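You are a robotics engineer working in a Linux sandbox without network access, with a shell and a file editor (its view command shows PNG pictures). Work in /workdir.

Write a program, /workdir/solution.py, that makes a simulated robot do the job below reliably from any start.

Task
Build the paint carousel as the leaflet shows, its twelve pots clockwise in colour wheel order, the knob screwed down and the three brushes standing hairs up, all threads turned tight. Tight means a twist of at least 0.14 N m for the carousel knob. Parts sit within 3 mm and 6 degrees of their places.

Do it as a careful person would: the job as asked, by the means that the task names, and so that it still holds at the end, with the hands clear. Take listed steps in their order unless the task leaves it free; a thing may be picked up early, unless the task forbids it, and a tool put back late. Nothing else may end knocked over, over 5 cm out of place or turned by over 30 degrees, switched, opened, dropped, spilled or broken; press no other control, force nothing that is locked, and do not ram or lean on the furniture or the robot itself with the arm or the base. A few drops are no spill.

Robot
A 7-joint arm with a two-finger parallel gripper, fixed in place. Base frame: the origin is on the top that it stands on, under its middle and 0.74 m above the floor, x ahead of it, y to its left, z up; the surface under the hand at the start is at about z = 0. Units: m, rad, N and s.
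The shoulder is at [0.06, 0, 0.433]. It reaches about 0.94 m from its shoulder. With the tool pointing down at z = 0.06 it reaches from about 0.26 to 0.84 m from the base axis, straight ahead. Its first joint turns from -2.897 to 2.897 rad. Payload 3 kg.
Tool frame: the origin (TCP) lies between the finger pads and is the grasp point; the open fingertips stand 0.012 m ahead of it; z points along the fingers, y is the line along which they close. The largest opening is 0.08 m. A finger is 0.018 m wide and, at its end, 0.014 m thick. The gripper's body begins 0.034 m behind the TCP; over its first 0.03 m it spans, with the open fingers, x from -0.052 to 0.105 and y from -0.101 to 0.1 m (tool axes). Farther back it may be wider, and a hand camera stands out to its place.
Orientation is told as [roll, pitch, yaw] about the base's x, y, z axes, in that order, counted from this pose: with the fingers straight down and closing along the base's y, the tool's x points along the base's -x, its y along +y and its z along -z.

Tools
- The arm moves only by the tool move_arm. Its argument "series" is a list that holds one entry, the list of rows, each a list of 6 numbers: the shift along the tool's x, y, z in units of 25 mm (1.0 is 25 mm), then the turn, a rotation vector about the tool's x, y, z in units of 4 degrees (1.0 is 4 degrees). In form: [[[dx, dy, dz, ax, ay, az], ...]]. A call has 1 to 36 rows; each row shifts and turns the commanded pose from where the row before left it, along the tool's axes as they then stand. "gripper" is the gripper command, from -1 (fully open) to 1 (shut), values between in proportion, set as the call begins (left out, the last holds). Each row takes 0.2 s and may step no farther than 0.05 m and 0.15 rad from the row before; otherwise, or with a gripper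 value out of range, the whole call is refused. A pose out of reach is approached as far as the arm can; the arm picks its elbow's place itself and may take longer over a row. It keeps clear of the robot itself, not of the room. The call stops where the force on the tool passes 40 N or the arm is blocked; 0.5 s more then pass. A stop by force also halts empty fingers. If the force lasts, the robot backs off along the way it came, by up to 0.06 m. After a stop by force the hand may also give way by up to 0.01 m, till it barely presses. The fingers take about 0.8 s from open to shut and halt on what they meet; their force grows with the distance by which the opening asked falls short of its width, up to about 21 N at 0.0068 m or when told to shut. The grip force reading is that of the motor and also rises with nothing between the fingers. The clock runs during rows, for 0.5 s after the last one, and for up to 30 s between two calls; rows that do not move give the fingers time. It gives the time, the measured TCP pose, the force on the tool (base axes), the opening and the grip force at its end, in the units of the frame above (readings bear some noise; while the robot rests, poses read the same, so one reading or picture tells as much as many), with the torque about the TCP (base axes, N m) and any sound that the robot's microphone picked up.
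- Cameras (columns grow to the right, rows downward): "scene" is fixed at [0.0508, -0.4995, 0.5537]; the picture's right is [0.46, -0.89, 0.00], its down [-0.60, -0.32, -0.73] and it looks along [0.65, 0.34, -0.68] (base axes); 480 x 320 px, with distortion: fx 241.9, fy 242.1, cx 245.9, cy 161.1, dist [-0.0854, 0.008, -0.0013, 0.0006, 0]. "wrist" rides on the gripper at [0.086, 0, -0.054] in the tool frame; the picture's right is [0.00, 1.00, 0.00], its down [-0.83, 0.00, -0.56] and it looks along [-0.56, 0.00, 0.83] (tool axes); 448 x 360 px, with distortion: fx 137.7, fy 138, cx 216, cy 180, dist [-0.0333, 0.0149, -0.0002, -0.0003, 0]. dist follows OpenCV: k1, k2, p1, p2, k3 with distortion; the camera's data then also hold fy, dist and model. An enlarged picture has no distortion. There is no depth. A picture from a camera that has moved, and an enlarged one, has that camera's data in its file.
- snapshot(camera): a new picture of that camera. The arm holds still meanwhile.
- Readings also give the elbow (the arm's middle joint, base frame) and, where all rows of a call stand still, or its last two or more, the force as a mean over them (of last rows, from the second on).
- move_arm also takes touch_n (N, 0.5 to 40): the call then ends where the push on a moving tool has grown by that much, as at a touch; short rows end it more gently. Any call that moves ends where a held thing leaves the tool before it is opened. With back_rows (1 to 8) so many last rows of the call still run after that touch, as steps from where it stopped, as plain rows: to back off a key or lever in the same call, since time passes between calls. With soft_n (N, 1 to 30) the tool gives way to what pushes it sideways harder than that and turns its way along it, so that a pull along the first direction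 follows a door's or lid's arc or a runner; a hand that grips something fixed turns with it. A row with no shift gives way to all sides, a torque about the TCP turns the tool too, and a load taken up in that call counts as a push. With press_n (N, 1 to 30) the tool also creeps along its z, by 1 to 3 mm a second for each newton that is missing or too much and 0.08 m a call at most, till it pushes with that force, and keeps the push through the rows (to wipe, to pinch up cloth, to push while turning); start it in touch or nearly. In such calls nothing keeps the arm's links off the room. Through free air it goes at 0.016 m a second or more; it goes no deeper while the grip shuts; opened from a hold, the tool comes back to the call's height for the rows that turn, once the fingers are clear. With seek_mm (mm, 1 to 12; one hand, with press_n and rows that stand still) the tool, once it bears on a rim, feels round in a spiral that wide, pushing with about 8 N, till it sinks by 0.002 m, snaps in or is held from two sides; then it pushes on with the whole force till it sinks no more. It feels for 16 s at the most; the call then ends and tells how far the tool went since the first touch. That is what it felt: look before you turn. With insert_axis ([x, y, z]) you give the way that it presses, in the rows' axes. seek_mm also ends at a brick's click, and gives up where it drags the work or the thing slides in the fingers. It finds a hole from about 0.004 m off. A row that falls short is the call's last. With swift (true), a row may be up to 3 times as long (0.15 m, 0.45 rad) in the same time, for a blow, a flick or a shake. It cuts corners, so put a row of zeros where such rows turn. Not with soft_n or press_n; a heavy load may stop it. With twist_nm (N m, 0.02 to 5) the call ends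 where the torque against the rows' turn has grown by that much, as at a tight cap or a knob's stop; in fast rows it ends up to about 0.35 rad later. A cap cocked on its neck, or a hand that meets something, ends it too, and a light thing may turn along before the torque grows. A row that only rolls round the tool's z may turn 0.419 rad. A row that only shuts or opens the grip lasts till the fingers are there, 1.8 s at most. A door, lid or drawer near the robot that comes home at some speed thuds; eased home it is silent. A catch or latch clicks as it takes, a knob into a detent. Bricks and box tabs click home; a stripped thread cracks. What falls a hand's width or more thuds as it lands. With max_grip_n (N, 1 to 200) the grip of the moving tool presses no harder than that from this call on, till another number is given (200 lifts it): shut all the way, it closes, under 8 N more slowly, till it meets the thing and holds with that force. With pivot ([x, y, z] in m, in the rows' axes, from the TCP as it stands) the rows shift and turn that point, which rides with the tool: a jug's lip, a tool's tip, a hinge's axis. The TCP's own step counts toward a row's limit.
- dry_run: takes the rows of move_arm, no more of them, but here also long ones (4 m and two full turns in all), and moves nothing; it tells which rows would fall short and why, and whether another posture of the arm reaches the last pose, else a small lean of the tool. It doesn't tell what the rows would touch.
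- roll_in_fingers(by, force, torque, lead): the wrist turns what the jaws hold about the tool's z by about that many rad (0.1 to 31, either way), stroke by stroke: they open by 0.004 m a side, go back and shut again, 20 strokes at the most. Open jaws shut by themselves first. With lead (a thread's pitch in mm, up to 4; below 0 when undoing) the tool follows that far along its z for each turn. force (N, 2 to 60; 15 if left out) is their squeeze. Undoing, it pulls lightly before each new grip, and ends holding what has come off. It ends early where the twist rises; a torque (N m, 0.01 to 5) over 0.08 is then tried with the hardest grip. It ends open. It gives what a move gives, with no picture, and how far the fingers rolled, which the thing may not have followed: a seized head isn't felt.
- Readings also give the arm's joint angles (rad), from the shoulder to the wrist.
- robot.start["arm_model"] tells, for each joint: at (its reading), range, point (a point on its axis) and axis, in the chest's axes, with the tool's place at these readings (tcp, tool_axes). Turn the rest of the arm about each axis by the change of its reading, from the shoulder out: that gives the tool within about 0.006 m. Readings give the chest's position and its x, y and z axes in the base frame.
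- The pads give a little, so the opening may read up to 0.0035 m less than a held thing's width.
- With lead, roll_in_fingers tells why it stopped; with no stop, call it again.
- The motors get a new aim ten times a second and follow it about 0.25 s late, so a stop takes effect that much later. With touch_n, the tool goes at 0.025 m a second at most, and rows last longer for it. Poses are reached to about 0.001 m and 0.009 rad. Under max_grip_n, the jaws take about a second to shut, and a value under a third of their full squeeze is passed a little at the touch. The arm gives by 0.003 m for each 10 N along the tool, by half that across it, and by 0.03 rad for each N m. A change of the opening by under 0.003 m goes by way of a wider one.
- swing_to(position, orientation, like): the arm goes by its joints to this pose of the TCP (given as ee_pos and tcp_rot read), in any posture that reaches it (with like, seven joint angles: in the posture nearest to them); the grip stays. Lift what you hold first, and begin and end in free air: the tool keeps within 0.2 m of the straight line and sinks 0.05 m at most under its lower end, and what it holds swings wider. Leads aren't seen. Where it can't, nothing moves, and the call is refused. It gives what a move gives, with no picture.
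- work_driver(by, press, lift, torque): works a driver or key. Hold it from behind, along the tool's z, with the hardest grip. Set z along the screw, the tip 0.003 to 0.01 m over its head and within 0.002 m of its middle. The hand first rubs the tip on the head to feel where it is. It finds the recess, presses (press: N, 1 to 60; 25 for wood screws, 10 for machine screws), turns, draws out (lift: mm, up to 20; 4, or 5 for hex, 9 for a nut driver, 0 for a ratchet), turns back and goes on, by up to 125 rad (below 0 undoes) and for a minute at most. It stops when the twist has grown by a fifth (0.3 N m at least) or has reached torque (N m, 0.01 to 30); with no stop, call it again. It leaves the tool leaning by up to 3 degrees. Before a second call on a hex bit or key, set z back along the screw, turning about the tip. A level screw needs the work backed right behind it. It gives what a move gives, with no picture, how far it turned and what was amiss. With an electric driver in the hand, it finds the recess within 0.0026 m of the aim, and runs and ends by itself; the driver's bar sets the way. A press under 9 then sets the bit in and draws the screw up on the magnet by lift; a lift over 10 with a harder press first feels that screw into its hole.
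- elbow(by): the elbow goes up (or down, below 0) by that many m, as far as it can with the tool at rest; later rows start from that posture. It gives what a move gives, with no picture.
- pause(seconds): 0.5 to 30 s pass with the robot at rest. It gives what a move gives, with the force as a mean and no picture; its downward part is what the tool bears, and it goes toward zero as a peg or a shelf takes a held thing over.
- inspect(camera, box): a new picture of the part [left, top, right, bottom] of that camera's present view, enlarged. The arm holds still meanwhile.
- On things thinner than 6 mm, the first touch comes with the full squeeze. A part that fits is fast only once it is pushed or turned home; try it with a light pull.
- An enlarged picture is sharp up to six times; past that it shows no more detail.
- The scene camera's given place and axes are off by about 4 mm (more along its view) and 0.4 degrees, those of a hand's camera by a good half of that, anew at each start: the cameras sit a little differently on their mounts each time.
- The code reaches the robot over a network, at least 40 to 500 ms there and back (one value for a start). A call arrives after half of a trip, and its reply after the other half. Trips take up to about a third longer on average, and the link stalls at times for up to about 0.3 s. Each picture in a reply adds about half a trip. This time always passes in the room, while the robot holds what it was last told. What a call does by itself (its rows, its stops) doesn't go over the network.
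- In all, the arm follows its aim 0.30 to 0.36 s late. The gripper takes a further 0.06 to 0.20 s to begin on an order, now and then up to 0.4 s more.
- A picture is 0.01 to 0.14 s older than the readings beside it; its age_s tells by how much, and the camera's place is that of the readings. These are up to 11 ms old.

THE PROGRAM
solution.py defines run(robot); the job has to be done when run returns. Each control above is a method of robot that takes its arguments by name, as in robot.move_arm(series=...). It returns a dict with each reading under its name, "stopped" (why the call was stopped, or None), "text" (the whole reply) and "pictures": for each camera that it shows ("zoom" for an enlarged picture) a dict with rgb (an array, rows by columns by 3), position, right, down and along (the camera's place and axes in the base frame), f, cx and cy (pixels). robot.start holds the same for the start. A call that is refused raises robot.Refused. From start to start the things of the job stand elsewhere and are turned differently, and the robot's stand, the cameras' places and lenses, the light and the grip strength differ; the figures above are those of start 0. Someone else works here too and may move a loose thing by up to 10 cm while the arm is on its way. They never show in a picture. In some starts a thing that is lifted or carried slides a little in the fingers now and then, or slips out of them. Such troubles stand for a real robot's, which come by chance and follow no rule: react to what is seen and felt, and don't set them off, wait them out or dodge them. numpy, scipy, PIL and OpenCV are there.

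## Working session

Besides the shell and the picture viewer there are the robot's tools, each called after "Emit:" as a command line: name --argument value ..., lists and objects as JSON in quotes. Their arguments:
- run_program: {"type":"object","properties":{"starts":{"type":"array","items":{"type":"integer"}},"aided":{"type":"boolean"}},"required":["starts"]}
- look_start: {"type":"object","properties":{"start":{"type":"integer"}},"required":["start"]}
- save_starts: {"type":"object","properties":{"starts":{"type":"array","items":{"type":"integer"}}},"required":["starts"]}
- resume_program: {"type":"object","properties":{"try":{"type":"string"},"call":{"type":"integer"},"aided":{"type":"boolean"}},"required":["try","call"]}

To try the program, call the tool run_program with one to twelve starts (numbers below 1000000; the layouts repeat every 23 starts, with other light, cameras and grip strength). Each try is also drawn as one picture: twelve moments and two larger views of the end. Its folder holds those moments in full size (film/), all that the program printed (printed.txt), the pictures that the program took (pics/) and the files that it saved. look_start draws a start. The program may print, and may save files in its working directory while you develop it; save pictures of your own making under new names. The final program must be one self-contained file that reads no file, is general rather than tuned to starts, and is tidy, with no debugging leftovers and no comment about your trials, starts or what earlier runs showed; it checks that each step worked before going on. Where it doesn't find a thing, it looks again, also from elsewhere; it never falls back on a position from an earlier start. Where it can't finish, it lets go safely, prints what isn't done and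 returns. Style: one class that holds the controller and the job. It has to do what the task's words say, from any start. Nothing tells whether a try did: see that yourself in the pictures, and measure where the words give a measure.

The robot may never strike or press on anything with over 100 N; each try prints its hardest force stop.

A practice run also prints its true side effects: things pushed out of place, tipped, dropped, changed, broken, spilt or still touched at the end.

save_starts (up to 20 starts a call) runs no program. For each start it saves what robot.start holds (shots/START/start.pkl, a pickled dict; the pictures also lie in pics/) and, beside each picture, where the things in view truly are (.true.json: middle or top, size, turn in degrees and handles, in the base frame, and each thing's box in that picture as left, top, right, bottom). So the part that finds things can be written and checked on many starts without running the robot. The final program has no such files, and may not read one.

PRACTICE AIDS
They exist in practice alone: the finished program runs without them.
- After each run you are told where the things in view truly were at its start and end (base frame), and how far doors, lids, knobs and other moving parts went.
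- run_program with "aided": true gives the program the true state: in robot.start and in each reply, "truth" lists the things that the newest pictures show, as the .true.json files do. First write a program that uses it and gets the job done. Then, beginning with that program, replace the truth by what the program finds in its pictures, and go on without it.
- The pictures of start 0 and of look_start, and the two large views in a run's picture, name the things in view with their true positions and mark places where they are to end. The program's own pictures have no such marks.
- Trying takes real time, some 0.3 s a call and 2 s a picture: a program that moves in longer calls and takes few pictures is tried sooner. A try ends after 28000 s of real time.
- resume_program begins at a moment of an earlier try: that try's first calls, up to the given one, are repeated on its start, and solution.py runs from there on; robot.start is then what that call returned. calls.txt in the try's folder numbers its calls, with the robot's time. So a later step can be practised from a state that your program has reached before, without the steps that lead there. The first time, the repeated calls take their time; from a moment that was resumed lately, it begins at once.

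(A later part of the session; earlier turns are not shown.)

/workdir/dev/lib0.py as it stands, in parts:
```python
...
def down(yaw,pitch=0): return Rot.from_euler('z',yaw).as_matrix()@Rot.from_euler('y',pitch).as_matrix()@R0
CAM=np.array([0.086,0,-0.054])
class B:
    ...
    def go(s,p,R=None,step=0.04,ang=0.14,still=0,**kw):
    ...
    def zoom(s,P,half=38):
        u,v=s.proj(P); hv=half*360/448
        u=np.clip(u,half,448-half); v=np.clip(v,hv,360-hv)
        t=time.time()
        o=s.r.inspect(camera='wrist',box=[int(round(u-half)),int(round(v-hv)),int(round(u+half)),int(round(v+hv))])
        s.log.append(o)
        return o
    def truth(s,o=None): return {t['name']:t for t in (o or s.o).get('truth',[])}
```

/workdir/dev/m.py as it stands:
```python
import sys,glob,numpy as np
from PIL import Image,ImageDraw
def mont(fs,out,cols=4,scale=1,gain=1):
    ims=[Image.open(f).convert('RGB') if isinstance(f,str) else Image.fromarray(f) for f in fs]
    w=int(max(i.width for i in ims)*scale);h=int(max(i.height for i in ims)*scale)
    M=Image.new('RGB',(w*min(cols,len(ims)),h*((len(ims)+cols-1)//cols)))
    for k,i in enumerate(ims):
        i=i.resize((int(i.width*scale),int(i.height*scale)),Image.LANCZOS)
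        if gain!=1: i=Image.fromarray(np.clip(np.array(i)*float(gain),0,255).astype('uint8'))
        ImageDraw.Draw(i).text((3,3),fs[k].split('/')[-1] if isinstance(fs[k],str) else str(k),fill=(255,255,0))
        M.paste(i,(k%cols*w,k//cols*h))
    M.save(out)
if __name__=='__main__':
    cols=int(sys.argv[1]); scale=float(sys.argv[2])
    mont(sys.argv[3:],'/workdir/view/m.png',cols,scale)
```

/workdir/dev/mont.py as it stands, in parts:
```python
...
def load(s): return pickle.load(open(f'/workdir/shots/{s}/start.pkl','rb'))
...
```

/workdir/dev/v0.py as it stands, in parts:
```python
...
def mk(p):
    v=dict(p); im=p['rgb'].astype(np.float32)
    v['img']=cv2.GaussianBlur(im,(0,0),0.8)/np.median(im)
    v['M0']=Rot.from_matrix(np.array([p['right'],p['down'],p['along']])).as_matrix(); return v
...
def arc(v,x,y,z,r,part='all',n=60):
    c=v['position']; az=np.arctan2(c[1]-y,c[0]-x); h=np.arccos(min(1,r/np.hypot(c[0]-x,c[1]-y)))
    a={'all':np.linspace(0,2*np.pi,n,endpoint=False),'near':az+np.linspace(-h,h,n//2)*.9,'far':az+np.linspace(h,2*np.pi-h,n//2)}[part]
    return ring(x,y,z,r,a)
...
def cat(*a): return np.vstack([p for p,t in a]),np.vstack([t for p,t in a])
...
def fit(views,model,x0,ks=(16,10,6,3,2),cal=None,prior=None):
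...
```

View /workdir/view/m.png

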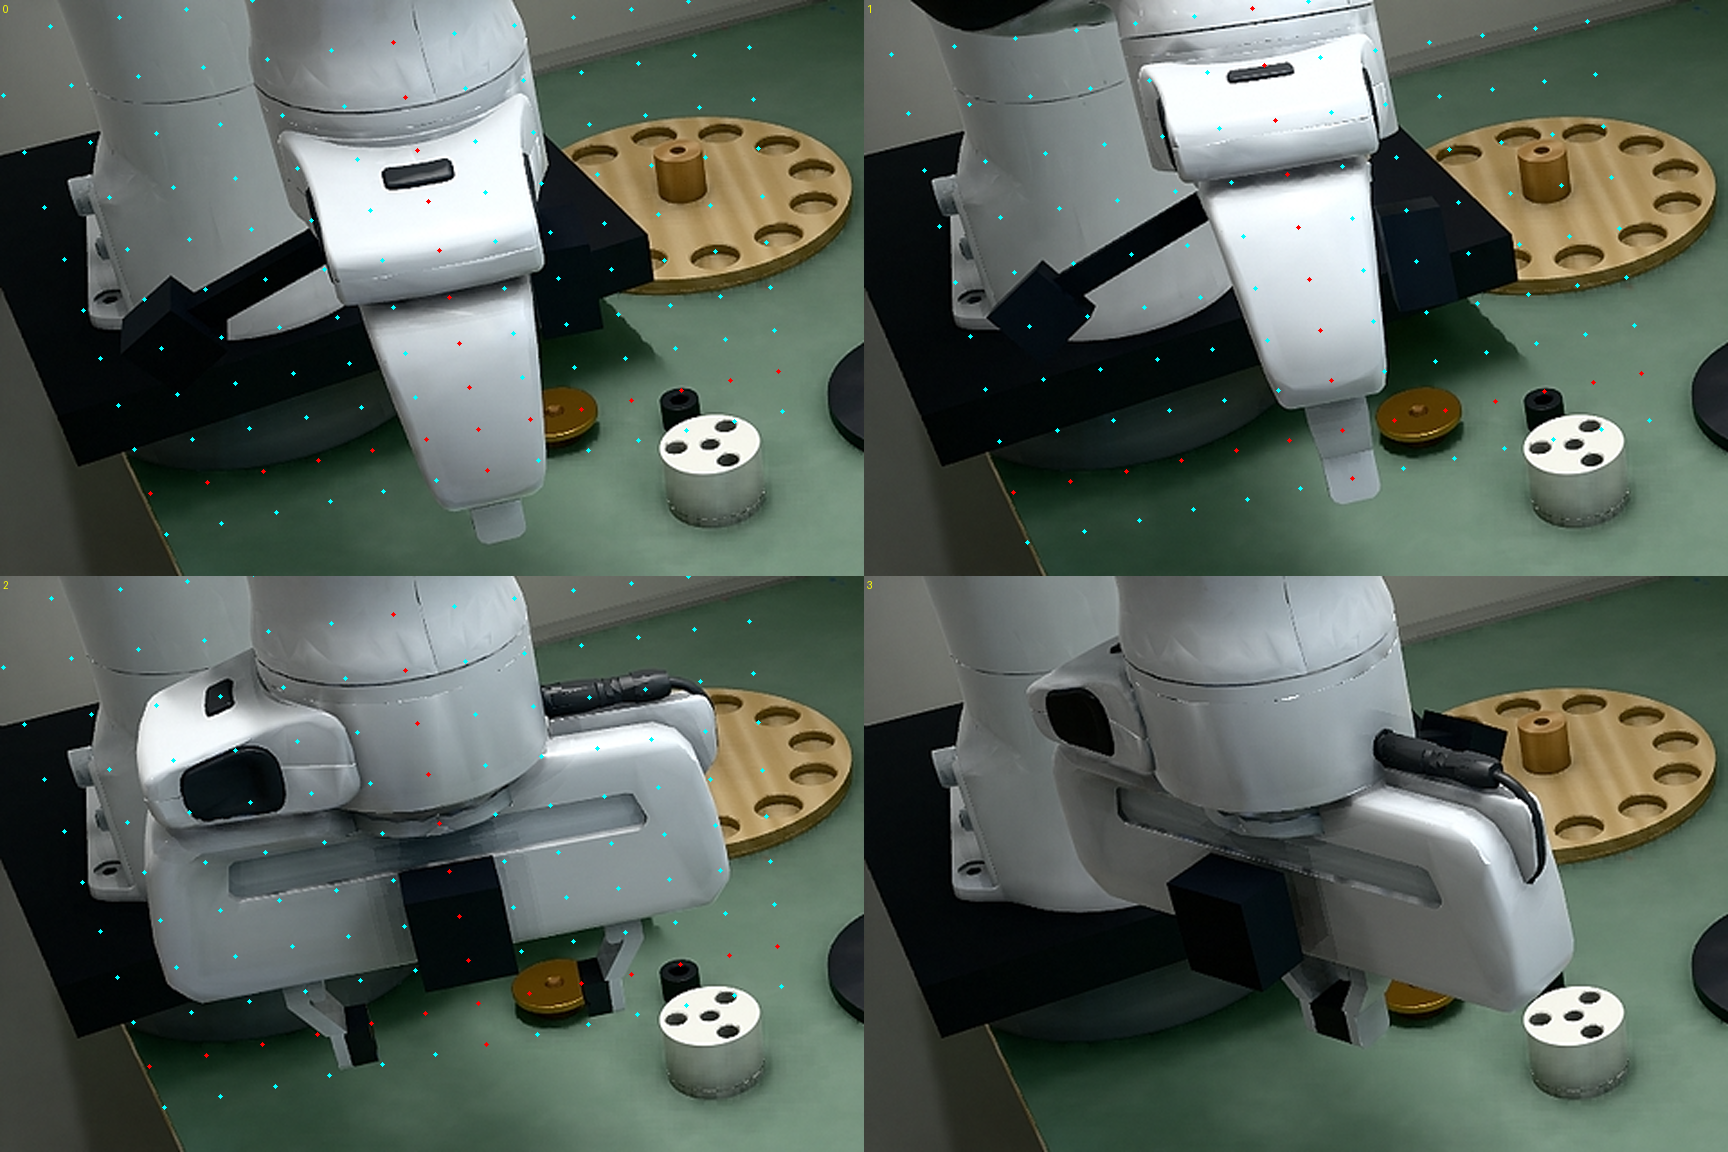

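```bash
cd /workdir; cat >> dev/lib0.py <<'E'
def G(w): return 1-w/0.04
E
cat dev/lib0.py > solution.py; cat >> solution.py <<'E'
def run(robot):
    b=B(robot)
    W=np.array([0.2365,0.4777,0.0145]); POST=np.array([0.383,0.4885,0.147]); TT=np.array([0.2997,0.783,0.048])
    def snap(P,half=38,n=''):
        o=b.zoom(P,half); o['name']=n; o['p']=b.p; o['R']=b.R; o['cp']=b.cp; o['cR']=b.cR
    def at(P,z): return np.array([P[0],P[1],z])
    R=down(0.3)
    b.go(at(W,0.25),R); b.go(at(W,0.1),R,still=2)
    for k in range(8):
        b.go(b.cp+[0.002*(-1)**k,0.001,0],b.cR if k<4 else down(0.3+0.03*(k-3)),still=2); snap(W,38,'jit')
    b.go(at(W,0.05),R); b.go(at(W,0.0185),step=0.01,touch_n=5)
    b.go(b.cp,gripper=1,still=3); snap(b.p,60,'held')
    b.go(at(W,0.17)); snap(b.p,60,'held')
    b.go(at(POST,0.165),still=2); snap(b.p,60,'over'); 
    b.go(at(POST,0.118),step=0.005,touch_n=4); snap(b.p,60,'on')
    o=b.go(b.cp,gripper=-1,still=3); print(o['text'])
    b.go(at(POST,0.2)); snap(at(POST,0.03),60,'after')
    print(b.truth(robot.snapshot(camera='wrist')).get('bronze washer'))
    R=down(1.27)
    b.go(at(TT,0.15),R); b.go(at(TT,0.06),R); b.go(at(TT,0.04),step=0.01,touch_n=5)
    b.go(b.cp,gripper=1,still=3); snap(b.p,100,'held')
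    b.go(at(TT,0.2),still=3); snap(b.p,100,'held')
    b.go(at(POST,0.2),down(0.3),still=3); snap(b.p,100,'over')
    b.go(at(POST,0.18),step=0.005,touch_n=4)
    b.go(at(POST,0.118),step=0.005,touch_n=6); snap(b.p,60,'on')
    o=b.go(b.cp,gripper=-1,still=3); print(o['text'])
    b.go(at(POST,0.25)); snap(at(POST,0.03),100,'after')
    print(b.truth(robot.snapshot(camera='wrist')).get('pot turntable'))
    pickle.dump(b.log,open('log.pkl','wb'))
E
```

```text
(no output)
```

Emit:
run_program --starts '[10]' --aided true

```text
start 10: the program ran to its end; ended at 55 s after 48 calls; force stops 0; side effects: none; picture: runs/008_start10/film.png
truly, at the start (base frame, m): carousel foot middle [0.383, 0.489, 0.074], turned -12.0 degrees; bronze washer middle [0.237, 0.478, 0.014], turned -71.0 degrees; pot turntable middle [0.3, 0.784, 0.024], turned 20.0 degrees; red paint pot middle [0.21, 0.104, 0.023], turned -41.0 degrees; coral paint pot middle [0.321, -0.018, 0.023], turned -153.0 degrees; orange paint pot middle [0.149, 0.442, 0.023], turned -104.0 degrees; amber paint pot middle [0.62, 0.105, 0.023], turned -163.0 degrees; yellow paint pot middle [0.534, -0.052, 0.023], turned 116.0 degrees; lime paint pot middle [0.341, 0.074, 0.023], turned 94.0 degrees; green paint pot middle [0.354, 0.283, 0.023], turned -97.0 degrees; teal paint pot middle [0.404, 0.014, 0.023], turned 177.0 degrees; blue paint pot middle [0.542, 0.123, 0.023], turned -114.0 degrees; indigo paint pot middle [0.446, -0.048, 0.023], turned -98.0 degrees; violet paint pot middle [0.108, 0.382, 0.023], turned -138.0 degrees; magenta paint pot middle [0.428, 0.246, 0.023], turned 82.0 degrees; spacer sleeve middle [0.066, 0.502, 0.01], turned -168.0 degrees
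truly, at the end (base frame, m): carousel foot middle [0.383, 0.489, 0.074], turned -12.0 degrees; bronze washer middle [0.383, 0.489, 0.025], turned -83.0 degrees; pot turntable middle [0.3, 0.784, 0.024], turned 20.0 degrees; red paint pot middle [0.21, 0.104, 0.023], turned -41.0 degrees; coral paint pot middle [0.321, -0.018, 0.023], turned -153.0 degrees; orange paint pot middle [0.149, 0.442, 0.023], turned -104.0 degrees; amber paint pot middle [0.62, 0.105, 0.023], turned -163.0 degrees; lime paint pot middle [0.341, 0.074, 0.023], turned 94.0 degrees; green paint pot middle [0.354, 0.283, 0.023], turned -97.0 degrees; teal paint pot middle [0.404, 0.014, 0.023], turned 177.0 degrees; blue paint pot middle [0.542, 0.123, 0.023], turned -114.0 degrees; indigo paint pot middle [0.446, -0.048, 0.023], turned -98.0 degrees; violet paint pot middle [0.108, 0.382, 0.023], turned -138.0 degrees; magenta paint pot middle [0.428, 0.246, 0.023], turned 82.0 degrees; spacer sleeve middle [0.066, 0.502, 0.01], turned -168.0 degrees; brush block middle [0.278, 0.329, 0.02], turned 97.0 degrees
-0.4 -0.8  0.7] rot [0. 0. 0.] F [-1.5, 0.4, -0.3] T [-0.05, -0.01, -0.02] w 0.0793 0.1 stop None t 33.6 0.9
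{'name': 'bronze washer', 'centre': [0.383, 0.489, 0.025], 'size': [0.052, 0.052, 0.005], 'yaw': -83.0, 'tilt': 0, 'foot_top_z': [0.022, 0.027]}
go [0.2997 0.783  0.15  ] err mm [  3.6 -17.1   3.7] rot [ 0.    -0.002 -0.052] F [-0.3, 0.1, 0.0] T [-0.01, -0.01, -0.03] w 0.0793 0.0 stop None t 36.7 1.6
go [0.2997 0.783  0.06  ] err mm [  3.1 -17.1  88.7] rot [ 0.003 -0.001 -0.052] F [-0.1, 0.2, -0.6] T [0.01, -0.01, 0.01] w 0.0793 0.1 stop None t 37.9 1.6
go [0.2997 0.783  0.04  ] err mm [  2.1 -18.1 100. ] rot [-0.001  0.     0.009] F [0.0, -0.4, -0.6] T [-0.01, -0.01, 0.01] w 0.0793 0.0 stop None t 39.3 1.4
go [0.3018 0.7649 0.14  ] err mm [ 0.1  0.1 -0.3] rot [ 0.001 -0.003 -0.002] F [0.5, -0.1, 0.0] T [0.03, -0.03, 0.02] w 0.0 30.5 stop None t 41.5 1.5
go [0.2997 0.783  0.2   ] err mm [  1.3 -16.4 -49.7] rot [ 0.    -0.    -0.002] F [0.1, -0.3, 0.2] T [0.01, 0.01, 0.01] w 0.0 30.8 stop None t 42.9 0.8
go [0.383  0.4885 0.2   ] err mm [-1.1 -1.1  1.1] rot [ 0.002 -0.004 -0.003] F [0.6, -0.4, 0.1] T [0.02, -0.06, 0.01] w 0.0 30.6 stop None t 46.5 1.8
go [0.383  0.4885 0.18  ] err mm [-1.4 -0.3  0.6] rot [ 0.002 -0.004 -0.003] F [0.1, 0.1, 0.1] T [0.0, 0.01, 0.05] w 0.0 30.7 stop None t 48.5 1.1
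go [0.383  0.4885 0.118 ] err mm [-1.5 -0.1 41.2] rot [ 0.002 -0.004 -0.003] F [0.6, 1.4, 1.6] T [0.07, -0.06, -0.03] w 0.0 30.1 stop stopped in row 7: the force on the tool changed by as much as was asked; the commanded pose now lies on the row's line, as far along as the tool got t 50.5 1.8
go [0.3815 0.4884 0.1592] err mm [-0.1 -0.1 -0.1] rot [0. 0. 0.] F [-0.8, 0.6, -0.3] T [-0.05, -0.02, 0.0] w 0.0802 0.0 stop None t 52.9 1.5
t: 52.9
ee_pos: [0.3814, 0.4883, 0.1591]
tcp_rot: [0.001, -0.005, 0.297]
ft_force: [-0.8, 0.6, -0.3]
mean force: [0.06, -0.15, -0.08]
ft_torque: [-0.05, -0.02, 0.0]
gripper_width: 0.0802
finger_force: 0.0
joint angles: [0.766, 0.562, 0.213, 2.073, -0.232, 0.524, 0.852]
elbow: [0.2165, 0.179, 0.6566]
joints allow a turn about the tool's z of: [2.094, -5.061]
chest position: [0.0002, -0.0, 0.433]
chest axes: [[1.0, 0.0, 0.0], [0.0, 1.0, 0.0], [0.0, 0.0, 1.0]]
go [0.383  0.4885 0.25  ] err mm [ 0.3 -0.6 -0.1] rot [0. 0. 0.] F [-0.1, 0.4, 0.1] T [0.03, -0.04, 0.01] w 0.0802 0.0 stop None t 54.3 0.8
{'name': 'pot turntable', 'centre': [0.3, 0.784, 0.024], 'size': [0.252, 0.252, 0.048], 'yaw': 20.0, 'tilt': 0, 'foot_top_z': [0.0, 0.048]}
```

```bash
cd /workdir; sed -n 11,24p runs/008_start10/printed.txt | cut -c1-220; grep -i -E "sound|thud" runs/008_start10/printed.txt; cat > dev/t4.py <<'E'
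from v0 import *
from m import mont
np.set_printoptions(precision=2,suppress=True,linewidth=150)
L=pickle.load(open('../runs/008_start10/log.pkl','rb'))
cal=np.load('cal10.npy')
V=[mk(o['pictures']['zoom']) for o in L]
def washer(v,x): return cat(arc(v,x[0],x[1],0.0168,0.0256,'far'),arc(v,x[0],x[1],0.012,0.0256,'near',30))
for o,v in zip(L[:8],V):
    y,r=fit([v],washer,[0.2365,0.4777],cal=cal,ks=(12,8,4,2))
    v2=dict(v); v2['position']=o['cp']+o['cR']@[0.086,0,-0.054]; v2['M0']=v['M0']@o['R']@o['cR'].T
    y2,r=fit([v2],washer,[0.2365,0.4777],cal=cal,ks=(12,8,4,2))
    print(y*1e3,y2*1e3,(o['p']-o['cp'])*1e3,o['R'].T@(v['position']-o['p'])*1e3,Rot.from_matrix(v['M0']@o['R']@np.array([[0,1,0],[-.8267,0,-.5625],[-.5625,0,.8267]]).T).as_rotvec()*1e3)
mont([v['rgb'] for v in V[7:13]],'../view/m.png',3)
E
cd dev; python3 t4.py
```

```text
go [0.2365 0.4777 0.05  ] err mm [0.5 0.7 0.4] rot [-0.001  0.002  0.004] F [-1.1, 0.2, 0.1] T [0.02, -0.02, 0.0] w 0.0797 0.1 stop None t 19.8 0.9
go [0.2365 0.4777 0.0185] err mm [ 0.   0.3 -0.3] rot [-0.001  0.002 -0.003] F [-0.2, 0.7, -0.1] T [0.02, 0.02, -0.01] w 0.0797 0.1 stop None t 21.9 1.3
go [0.2365 0.4777 0.0185] err mm [-0.1  0.2 -0.5] rot [-0.001  0.002 -0.003] F [-0.4, 0.4, 0.9] T [-0.01, 0.06, -0.02] w 0.0508 40.5 stop None t 23.9 2.1
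go [0.2365 0.4777 0.17  ] err mm [ 1.1  0.4 -1.3] rot [-0.002  0.001 -0.003] F [-0.1, 1.1, -1.5] T [0.0, -0.01, -0.01] w 0.0507 40.5 stop None t 25.7 2.1
go [0.383  0.4885 0.165 ] err mm [ 0.5  0.8 -1. ] rot [-0.001  0.002 -0.003] F [0.1, 0.1, -0.7] T [0.05, 0.01, 0.01] w 0.0507 40.4 stop None t 27.9 2.3
go [0.383  0.4885 0.118 ] err mm [ 0.5  0.5 22.8] rot [-0.001  0.002 -0.003] F [-0.6, -1.5, -0.6] T [0.0, 0.03, -0.04] w 0.0507 40.0 stop stopped in row 7: the force on the tool changed by as much as was asked; the comma
go [0.3835 0.489  0.1408] err mm [0.1 0.1 0.1] rot [0. 0. 0.] F [0.0, -0.2, -0.6] T [0.02, 0.02, -0.03] w 0.0793 0.0 stop None t 32.4 1.3
t: 32.4
ee_pos: [0.3836, 0.4891, 0.1409]
tcp_rot: [0.0, 0.002, 0.297]
ft_force: [0.0, -0.2, -0.6]
mean force: [-0.07, 0.04, -0.01]
ft_torque: [0.02, 0.02, -0.03]
gripper_width: 0.0793
[235.68 477.87] [236.57 477.71] [ 0.5  0.  -1.3] [ 86.33   0.17 -54.6 ] [0.82 1.45 0.81]
[235.74 477.93] [236.49 477.85] [ 0.7 -0.1 -1.4] [ 86.49   0.33 -54.8 ] [0.88 1.27 1.1 ]
[235.72 477.84] [235.84 477.93] [ 0.7  0.2 -1.3] [ 86.36   0.08 -54.6 ] [0.78 1.05 1.29]
[235.96 477.96] [235.27 477.41] [ 0.8  0.4 -0.2] [ 86.36   0.08 -54.7 ] [0.87 1.53 1.25]
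[235.87 478.11] [235.55 477.98] [ 0.5 -0.2 -0.7] [ 86.14   0.3  -54.9 ] [0.38 1.26 1.81]
[235.61 477.89] [235.75 477.13] [ 0.4  0.5 -0.5] [ 86.54   0.39 -54.7 ] [0.4  1.89 0.49]
[235.52 477.63] [235.79 478.24] [ 0.4 -0.7 -0.4] [ 86.55   0.31 -54.4 ] [0.49 1.35 1.34]
[235.55 477.77] [235.99 478.17] [ 0.4 -0.4 -0.6] [ 86.61   0.35 -54.4 ] [0.79 1.22 1.88]
```

View /workdir/view/m.png

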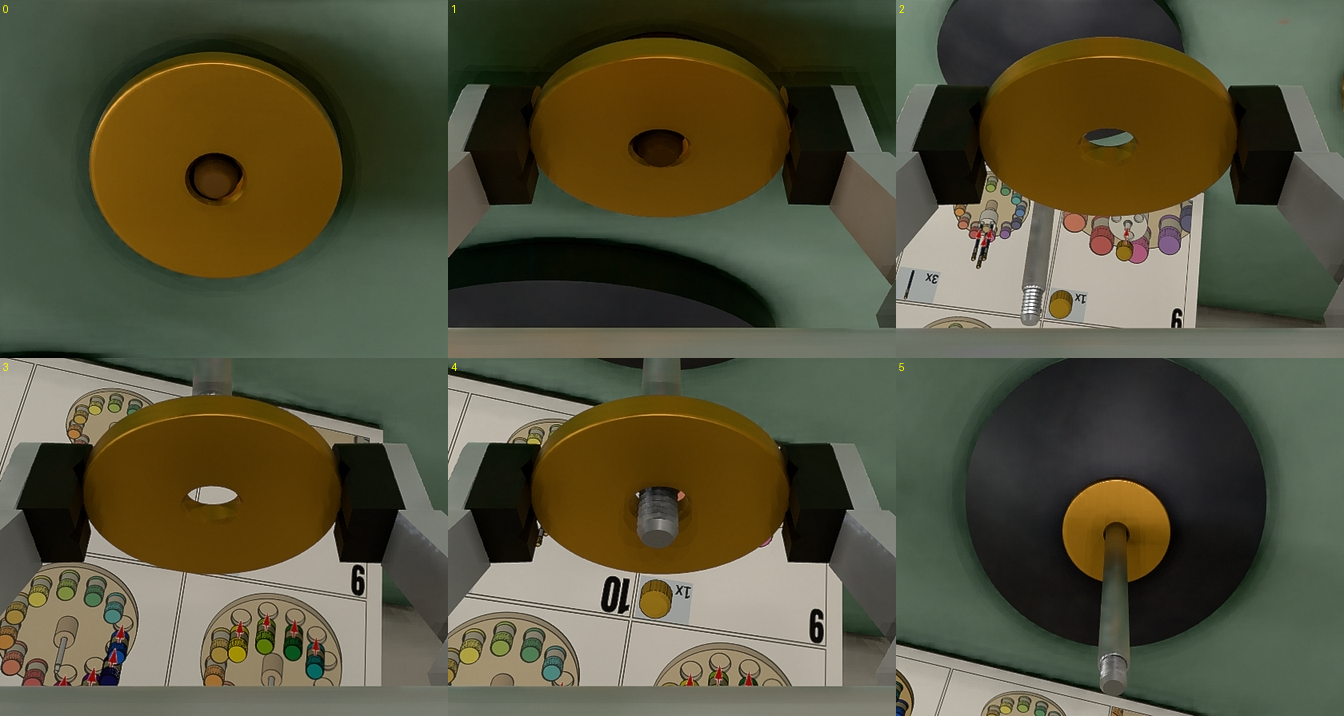

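```bash
cd /workdir; cat dev/lib0.py > solution.py; cat >> solution.py <<'E'
def run(robot):
    b=B(robot)
    P=np.array([0.2768,0.3287,0.04])
    def look(yaw,dist,z,pitch=0,off=0):
        d=np.array([np.cos(yaw),np.sin(yaw),0]); R=down(yaw,pitch)
        c=P-d*dist+off*np.array([-d[1],d[0],0]); c[2]=z
        b.go(c-R@CAM,R,still=1); m=b.o
        o=b.zoom(P,max(38,0.045*138/np.linalg.norm(c-P))); o['p']=b.p; o['R']=b.R; o['q']=m['joint angles']; o['arg']=(yaw,dist,z,pitch,off)
    b.go([0.27,0.3,0.3],down(1.0))
    for yaw in (-0.8,0.0,1.0,2.0,3.0,4.0):
        look(yaw,0.0,0.24); look(yaw,0.14,0.23); look(yaw,0.1,0.36,0,0.08); look(yaw,0.02,0.25,0.4)
    b.go([0.27,0.3,0.2],down(2.5)); b.go([0.25,0.3,0.2],down(1.0))
    look(1.0,0.09,0.12); look(1.0,0.05,0.15)
    b.go([0.3,0.3,0.25],down(0.8))
    # survey trial
    b.go([0.3,0.3,0.45],down(0.8,0.3)); o=robot.snapshot(camera='wrist')
    for box in ([104,10,328,190],[60,60,380,160],[0,0,224,180]):
        o=robot.inspect(camera='wrist',box=box); print(o['text'],o['pictures']['zoom']['rgb'].shape)
    pickle.dump(b.log,open('log.pkl','wb'))
E
```

```text
(no output)
```

Emit:
run_program --starts '[10]' --aided true

```text
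start 10: the program ran to its end; ended at 73 s after 61 calls; force stops 0; side effects: none; picture: runs/009_start10/film.png
truly, at the start (base frame, m): carousel foot middle [0.383, 0.489, 0.074], turned -12.0 degrees; bronze washer middle [0.237, 0.478, 0.014], turned -71.0 degrees; pot turntable middle [0.3, 0.784, 0.024], turned 20.0 degrees; red paint pot middle [0.21, 0.104, 0.023], turned -41.0 degrees; coral paint pot middle [0.321, -0.018, 0.023], turned -153.0 degrees; orange paint pot middle [0.149, 0.442, 0.023], turned -104.0 degrees; amber paint pot middle [0.62, 0.105, 0.023], turned -163.0 degrees; yellow paint pot middle [0.534, -0.052, 0.023], turned 116.0 degrees; lime paint pot middle [0.341, 0.074, 0.023], turned 94.0 degrees; green paint pot middle [0.354, 0.283, 0.023], turned -97.0 degrees; teal paint pot middle [0.404, 0.014, 0.023], turned 177.0 degrees; blue paint pot middle [0.542, 0.123, 0.023], turned -114.0 degrees; indigo paint pot middle [0.446, -0.048, 0.023], turned -98.0 degrees; violet paint pot middle [0.108, 0.382, 0.023], turned -138.0 degrees; magenta paint pot middle [0.428, 0.246, 0.023], turned 82.0 degrees; spacer sleeve middle [0.066, 0.502, 0.01], turned -168.0 degrees
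truly, at the end (base frame, m): carousel foot middle [0.383, 0.489, 0.074], turned -12.0 degrees; bronze washer middle [0.237, 0.478, 0.014], turned -71.0 degrees; pot turntable middle [0.3, 0.784, 0.024], turned 20.0 degrees; red paint pot middle [0.21, 0.104, 0.023], turned -41.0 degrees; coral paint pot middle [0.321, -0.018, 0.023], turned -153.0 degrees; orange paint pot middle [0.149, 0.442, 0.023], turned -104.0 degrees; amber paint pot middle [0.62, 0.105, 0.023], turned -163.0 degrees; yellow paint pot middle [0.534, -0.052, 0.023], turned 116.0 degrees; lime paint pot middle [0.341, 0.074, 0.023], turned 94.0 degrees; green paint pot middle [0.354, 0.283, 0.023], turned -97.0 degrees; teal paint pot middle [0.404, 0.014, 0.023], turned 177.0 degrees; blue paint pot middle [0.542, 0.123, 0.023], turned -114.0 degrees; indigo paint pot middle [0.446, -0.048, 0.023], turned -98.0 degrees; violet paint pot middle [0.108, 0.382, 0.023], turned -138.0 degrees; magenta paint pot middle [0.428, 0.246, 0.023], turned 82.0 degrees; spacer sleeve middle [0.066, 0.502, 0.01], turned -168.0 degrees
 -0.002  0.002] F [-0.4, -0.4, 0.2] T [0.02, -0.03, -0.02] w 0.0797 0.1 stop None t 37.3 1.3
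go [0.2609 0.3634 0.1668] err mm [-0.   0.5 -0.9] rot [-0.002  0.003  0.   ] F [0.4, -0.9, -0.6] T [0.01, 0.01, -0.01] w 0.0797 0.0 stop None t 39.5 1.2
go [0.1917 0.3408 0.186 ] err mm [-0.1 -0.2 -0.4] rot [ 0.002 -0.    -0.001] F [-0.5, 0.2, 0.2] T [0.0, 0.02, 0.04] w 0.0797 0.0 stop None t 42.3 1.6
go [0.3303 0.3211 0.176 ] err mm [ 0.2 -1.1 -0.2] rot [ 0.     0.    -0.001] F [-0.8, -0.1, 0.2] T [-0.02, 0.01, -0.01] w 0.0797 0.0 stop None t 44.3 1.0
go [0.2794 0.2475 0.306 ] err mm [ 0.3 -0.  -0.9] rot [ 0.002 -0.002 -0.001] F [-0.6, -0.3, -0.2] T [0.01, 0.01, -0.01] w 0.0797 0.0 stop None t 46.5 1.4
go [0.239  0.3341 0.1668] err mm [-0.4  0.1  0.5] rot [ 0.002 -0.003  0.001] F [0.7, 0.2, -0.4] T [0.0, -0.02, -0.01] w 0.0797 0.1 stop None t 48.7 1.2
go [0.2206 0.2636 0.186 ] err mm [ 0.3 -0.6 -0.3] rot [-0.    -0.004  0.   ] F [-0.1, 0.2, -1.2] T [-0.01, 0.0, 0.0] w 0.0797 0.1 stop None t 51.5 1.3
go [0.3121 0.3696 0.176 ] err mm [ 0.  -0.9  0.4] rot [-0.002 -0.002 -0.002] F [0.2, -0.2, 0.6] T [-0.01, 0.03, -0.04] w 0.0797 0.1 stop None t 53.6 1.0
go [0.3465 0.287  0.306 ] err mm [ 0.5 -1.2  1.2] rot [-0.002  0.001  0.   ] F [-0.3, -0.5, -0.5] T [-0.01, 0.02, 0.02] w 0.0797 0.1 stop None t 55.9 1.4
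go [0.2518 0.2998 0.1668] err mm [0.2 0.4 0.3] rot [-0.002 -0.002 -0.003] F [0.2, -0.8, -0.6] T [-0.05, -0.02, 0.0] w 0.0797 0.1 stop None t 58.1 1.1
go [0.27 0.3  0.2 ] err mm [ 0.2  0.1 -0.1] rot [0.002 0.002 0.001] F [1.0, -0.2, 0.5] T [-0.06, -0.01, 0.0] w 0.0797 0.0 stop None t 61.5 2.0
go [0.25 0.3  0.2 ] err mm [ 0.6 -0.5 -0.2] rot [-0.     0.005 -0.003] F [0.2, 0.3, -0.4] T [0.01, 0.02, -0.02] w 0.0797 0.1 stop None t 64.5 2.0
go [0.2746 0.3253 0.066 ] err mm [ 0.5  0.1 -0.1] rot [0. 0. 0.] F [0.4, 0.1, 0.7] T [-0.03, -0.02, -0.03] w 0.0797 0.0 stop None t 66.6 1.1
go [0.2963 0.359  0.096 ] err mm [0.1 0.5 0.3] rot [0. 0. 0.] F [-0.3, 0.4, 0.4] T [0.0, 0.01, -0.04] w 0.0797 0.0 stop None t 68.2 0.8
go [0.3  0.3  0.25] err mm [-0.1 -0.3 -1.1] rot [ 0.004  0.    -0.002] F [-0.4, 0.3, -0.1] T [0.0, -0.01, 0.01] w 0.0797 0.1 stop None t 70.3 1.1
go [0.3  0.3  0.45] err mm [0.7 1.4 0.5] rot [ 0.    -0.006  0.   ] F [-1.1, -0.7, 0.6] T [-0.03, 0.02, 0.02] w 0.0797 0.0 stop None t 72.1 1.0
1.96 times; it has an f, cx and cy of its own (358, 448, 3)
1.38 times; it has an f, cx and cy of its own (358, 448, 3)
1.97 times; it has an f, cx and cy of its own (358, 448, 3)
```

```bash
cd /workdir/dev; cat > t5.py <<'E'
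from v0 import *
from m import mont
np.set_printoptions(precision=2,suppress=True,linewidth=150)
L=pickle.load(open('../runs/009_start10/log.pkl','rb'))
V=[mk(o['pictures']['zoom']) for o in L]
cal=np.load('cal10.npy')
m=lambda v,x: arc(v,x[0],x[1],0.04,x[2],n=90)
x,r=fit(V,m,[0.277,0.3287,0.029,*cal],ks=(8,5,3,3)); print(x*1e3,np.median(abs(r))); cal=x[3:]
for o,v in zip(L,V):
    y,r=fit([v],m,x[:3],cal=cal,ks=(4,2)); yaw=o['arg'][0]; d=(y-x[:3])*1e3
    print(o['arg'],d,np.array([d[0]*np.cos(yaw)+d[1]*np.sin(yaw),-d[0]*np.sin(yaw)+d[1]*np.cos(yaw)]),'%.2f'%np.median(abs(r)))
for idx in ([0,1,12,13],[4,5,16,17,2],[1,8,17,10],[1,4,9,12,17,20,6],[24,25,8,9,10,11]):
    x2,r=fit([V[i] for i in idx],m,x,ks=(5,3,3)); print(idx,x2*1e3)
# kinematics
am=pickle.load(open('../shots/10/start.pkl','rb'))['arm_model']; print(am)
def fk(q):
    p=np.array(am['tcp']);R=np.array(am['tool_axes']).T
    for j in range(6,-1,-1):
        Q=Rot.from_rotvec(np.array(am['axis'][j])*(q[j]-am['at'][j])).as_matrix(); p=am['point'][j]+Q@(p-am['point'][j]); R=Q@R
    return p+[0,0,0.433],R
for o in L[::3]:
    p,R=fk(o['q']); print(o['q'],(p-o['p'])*1e3,Rot.from_matrix(R@o['R'].T).as_rotvec()*1e3)
import glob
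mont(sorted(glob.glob('../runs/009_start10/pics/*.png'))[-4:],'../view/m.png',4)
E
python3 t5.py
```

```text
[277.04 328.84  28.87   1.92   1.08  -6.16   3.4   -3.13   0.93] 0.28638431364826267
(-0.8, 0.0, 0.24, 0, 0) [-0.14  0.11  0.03] [-0.18 -0.02] 0.06
(-0.8, 0.14, 0.23, 0, 0) [ 0.13 -0.19 -0.01] [ 0.23 -0.04] 0.07
(-0.8, 0.1, 0.36, 0, 0.08) [ 0.18 -0.25 -0.04] [ 0.31 -0.04] 0.06
(-0.8, 0.02, 0.25, 0.4, 0) [-0.01 -0.12  0.01] [ 0.08 -0.09] 0.04
(0.0, 0.0, 0.24, 0, 0) [0.08 0.03 0.05] [0.08 0.03] 0.10
(0.0, 0.14, 0.23, 0, 0) [-0.06  0.06  0.01] [-0.06  0.06] 0.06
(0.0, 0.1, 0.36, 0, 0.08) [ 0.4  -0.21 -0.04] [ 0.4  -0.21] 0.04
(0.0, 0.02, 0.25, 0.4, 0) [-0.07  0.19  0.02] [-0.07  0.19] 0.09
(1.0, 0.0, 0.24, 0, 0) [-0.14  0.01  0.01] [-0.07  0.13] 0.07
(1.0, 0.14, 0.23, 0, 0) [ 0.06 -0.01 -0.03] [ 0.02 -0.06] 0.03
(1.0, 0.1, 0.36, 0, 0.08) [ 0.16 -0.02 -0.04] [ 0.07 -0.14] 0.04
(1.0, 0.02, 0.25, 0.4, 0) [-0.05 -0.    0.04] [-0.03  0.04] 0.06
(2.0, 0.0, 0.24, 0, 0) [0.06 0.09 0.04] [ 0.06 -0.1 ] 0.05
(2.0, 0.14, 0.23, 0, 0) [ 0.16 -0.28 -0.07] [-0.32 -0.03] 0.05
(2.0, 0.1, 0.36, 0, 0.08) [ 0.16 -0.27 -0.05] [-0.31 -0.03] 0.05
(2.0, 0.02, 0.25, 0.4, 0) [-0.08  0.01  0.01] [0.04 0.07] 0.05
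(3.0, 0.0, 0.24, 0, 0) [-0.03 -0.04 -0.02] [0.02 0.04] 0.04
(3.0, 0.14, 0.23, 0, 0) [ 0.25  0.04 -0.05] [-0.24 -0.08] 0.06
(3.0, 0.1, 0.36, 0, 0.08) [ 0.21 -0.21 -0.08] [-0.23  0.18] 0.05
(3.0, 0.02, 0.25, 0.4, 0) [-0.11  0.09 -0.01] [ 0.13 -0.07] 0.04
(4.0, 0.0, 0.24, 0, 0) [ 0.    0.08 -0.01] [-0.06 -0.05] 0.08
(4.0, 0.14, 0.23, 0, 0) [-0.03 -0.04 -0.02] [0.05 0.  ] 0.07
(4.0, 0.1, 0.36, 0, 0.08) [ 0.25 -0.07 -0.08] [-0.11  0.23] 0.06
(4.0, 0.02, 0.25, 0.4, 0) [-0.09 -0.02 -0.  ] [ 0.07 -0.06] 0.04
(1.0, 0.09, 0.12, 0, 0) [-0.37 -0.09 -0.02] [-0.27  0.26] 0.13
(1.0, 0.05, 0.15, 0, 0) [ 0.1   0.03 -0.05] [ 0.08 -0.06] 0.13
[0, 1, 12, 13] [277.01 328.93  28.83   3.68   0.53  -5.85   5.07   3.86   4.97]
[4, 5, 16, 17, 2] [277.08 328.84  28.92   1.68   1.58  -6.35   1.7   -4.02   0.5 ]
[1, 8, 17, 10] [277.23 328.78  28.84   1.74   1.54  -5.88   1.44  -4.21   3.57]
[1, 4, 9, 12, 17, 20, 6] [277.1  328.88  28.9    1.66   1.39  -6.18   2.13  -4.29   0.05]
[24, 25, 8, 9, 10, 11] [287.43 322.59  28.87 -10.54   1.65  -5.82   2.32  -4.53   0.96]
{'at': [0.04712, -0.16354, 0.03997, 2.61782, 0.0103, 0.68714, 0.07889], 'range': [[-2.86234, 2.86234], [-1.72788, 1.72788], [-2.86234, 2.86234], [0.10472, 3.03687], [-2.86234, 2.86234], [-0.57596, 3.12414], [-3.64774, 2.07694]], 'point': [[0.06, 0.0, 0.0], [0.06, 0.0, 0.0], [0.0086, -0.0024, 0.3118], [0.0897, 0.0047, 0.3252], [0.3961, 0.0297, 0.0807], [0.3961, 0.0297, 0.0807], [0.4838, 0.0366, -0.0263]], 'axis': [[0.0, 0.0, 1.0], [-0.0471, 0.9989, 0.0], [-0.1626, -0.0077, 0.9867], [-0.0865, 0.9962, -0.0065], [0.6324, 0.0498, -0.773], [-0.0785, 0.9969, 0.0], [0.0, 0.0001, -1.0]], 'slides': [False, False, False, False, False, False, False], 'tcp': [0.4838, 0.0366, -0.1263], 'tool_axes': [[-1.0, 0.0003, 0.0], [0.0003, 1.0, 0.0001], [0.0, 0.0001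, -1.0]]}
[0.29, 0.106, 0.442, 2.768, -0.161, 0.281, 1.681] [-0.49  0.51 -0.07] [0.71 0.5  2.63]
[0.487, 0.199, 0.36, 2.672, 0.93, 0.414, 0.754] [-0.14  0.39 -0.19] [-0.15  1.52 -1.02]
[0.874, -0.077, 0.237, 2.519, 0.028, 0.698, 1.087] [ 0.92 -0.53 -0.21] [-0.36  0.2  -1.13]
[0.815, 0.049, 0.155, 2.902, -0.052, 0.188, 0.024] [0.96 0.74 0.58] [ 1.   -0.87 -0.1 ]
[0.77, 0.227, 0.342, 2.573, -0.23, 0.361, -0.682] [0.25 0.07 0.19] [-0.75  0.03 -0.65]
[0.564, 0.349, 0.553, 2.442, -0.702, 0.808, -0.293] [-0.14 -0.05  0.02] [ 0.67 -0.68  1.81]
[0.199, -0.588, 0.745, 2.88, 0.553, 0.796, -2.552] [ 0.02 -0.2  -0.25] [-0.98  0.64 -0.38]
[-0.068, 0.445, 0.913, 2.512, -0.822, 0.487, -2.443] [-0.3  -0.38 -0.39] [ 0.26  0.78 -0.05]
[-1.429, -0.66, 2.676, 2.484, 1.389, 0.283, -1.049] [-0.7  -0.23 -0.07] [-1.23 -0.3   1.92]
```

View /workdir/view/m.png

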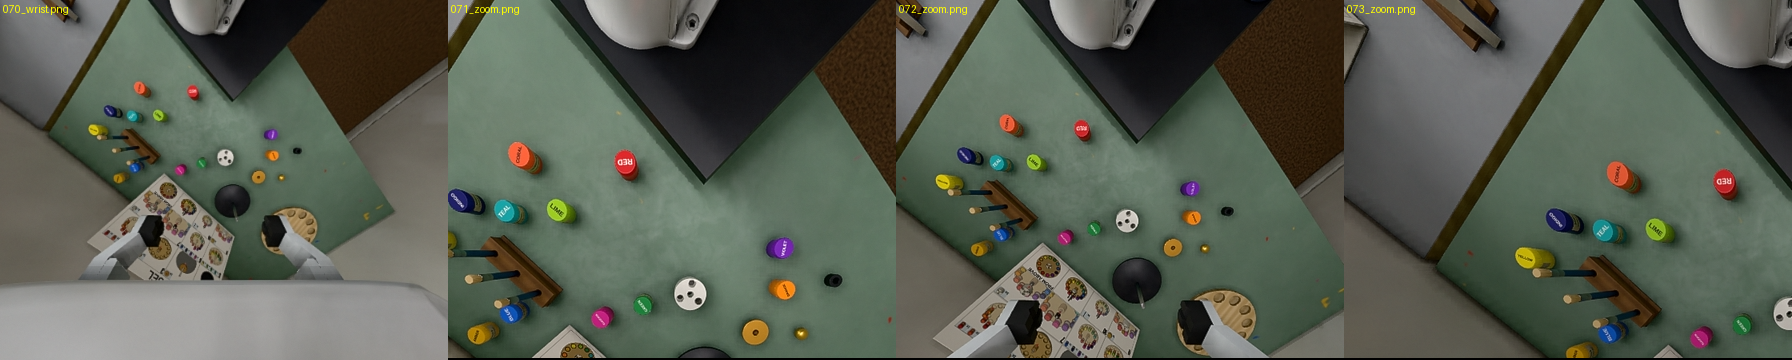

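```bash
cd /workdir; cat dev/lib0.py > solution.py; cat >> solution.py <<'E'
def run(robot):
    import io,contextlib
    with contextlib.redirect_stdout(io.StringIO()): main(robot)
def main(robot):
    b=B(robot); S=np.array([0.06,0,0])
    def pose(az): return S+[0.35*np.cos(az),0.35*np.sin(az),0.5],down(az)
    def green(rgb):
        a=rgb.astype(float)+3; return (a[...,1]>1.13*a[...,0])&(a[...,1]>1.03*a[...,2])
    az0=np.arctan2(b.p[1],b.p[0]-0.06)
    b.go([b.p[0],b.p[1],0.42])
    pics=[]
    cur=az0
    for sgn in (-1,1):
        az=az0 if sgn<0 else az0+np.radians(30)
        while abs(az)<np.radians(125):
            while abs(az-cur)>0.6:
                cur+=0.52*np.sign(az-cur); b.go(*pose(cur))
            b.go(*pose(az),still=1); cur=az
            ps=[robot.snapshot(camera='wrist')['pictures']['wrist']]
            ps+=[robot.inspect(camera='wrist',box=box)['pictures']['zoom'] for box in ([122,0,310,151],[142,108,290,227])]
            pics.append((az,ps))
            g=green(ps[0]['rgb'])[60:215]
            side=g[:,250:] if sgn>0 else g[:,:182]
            if side.mean()<0.04: break
            az+=sgn*np.radians(30)
    pickle.dump(pics,open('survey.pkl','wb'))
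E
```

```text
(no output)
```

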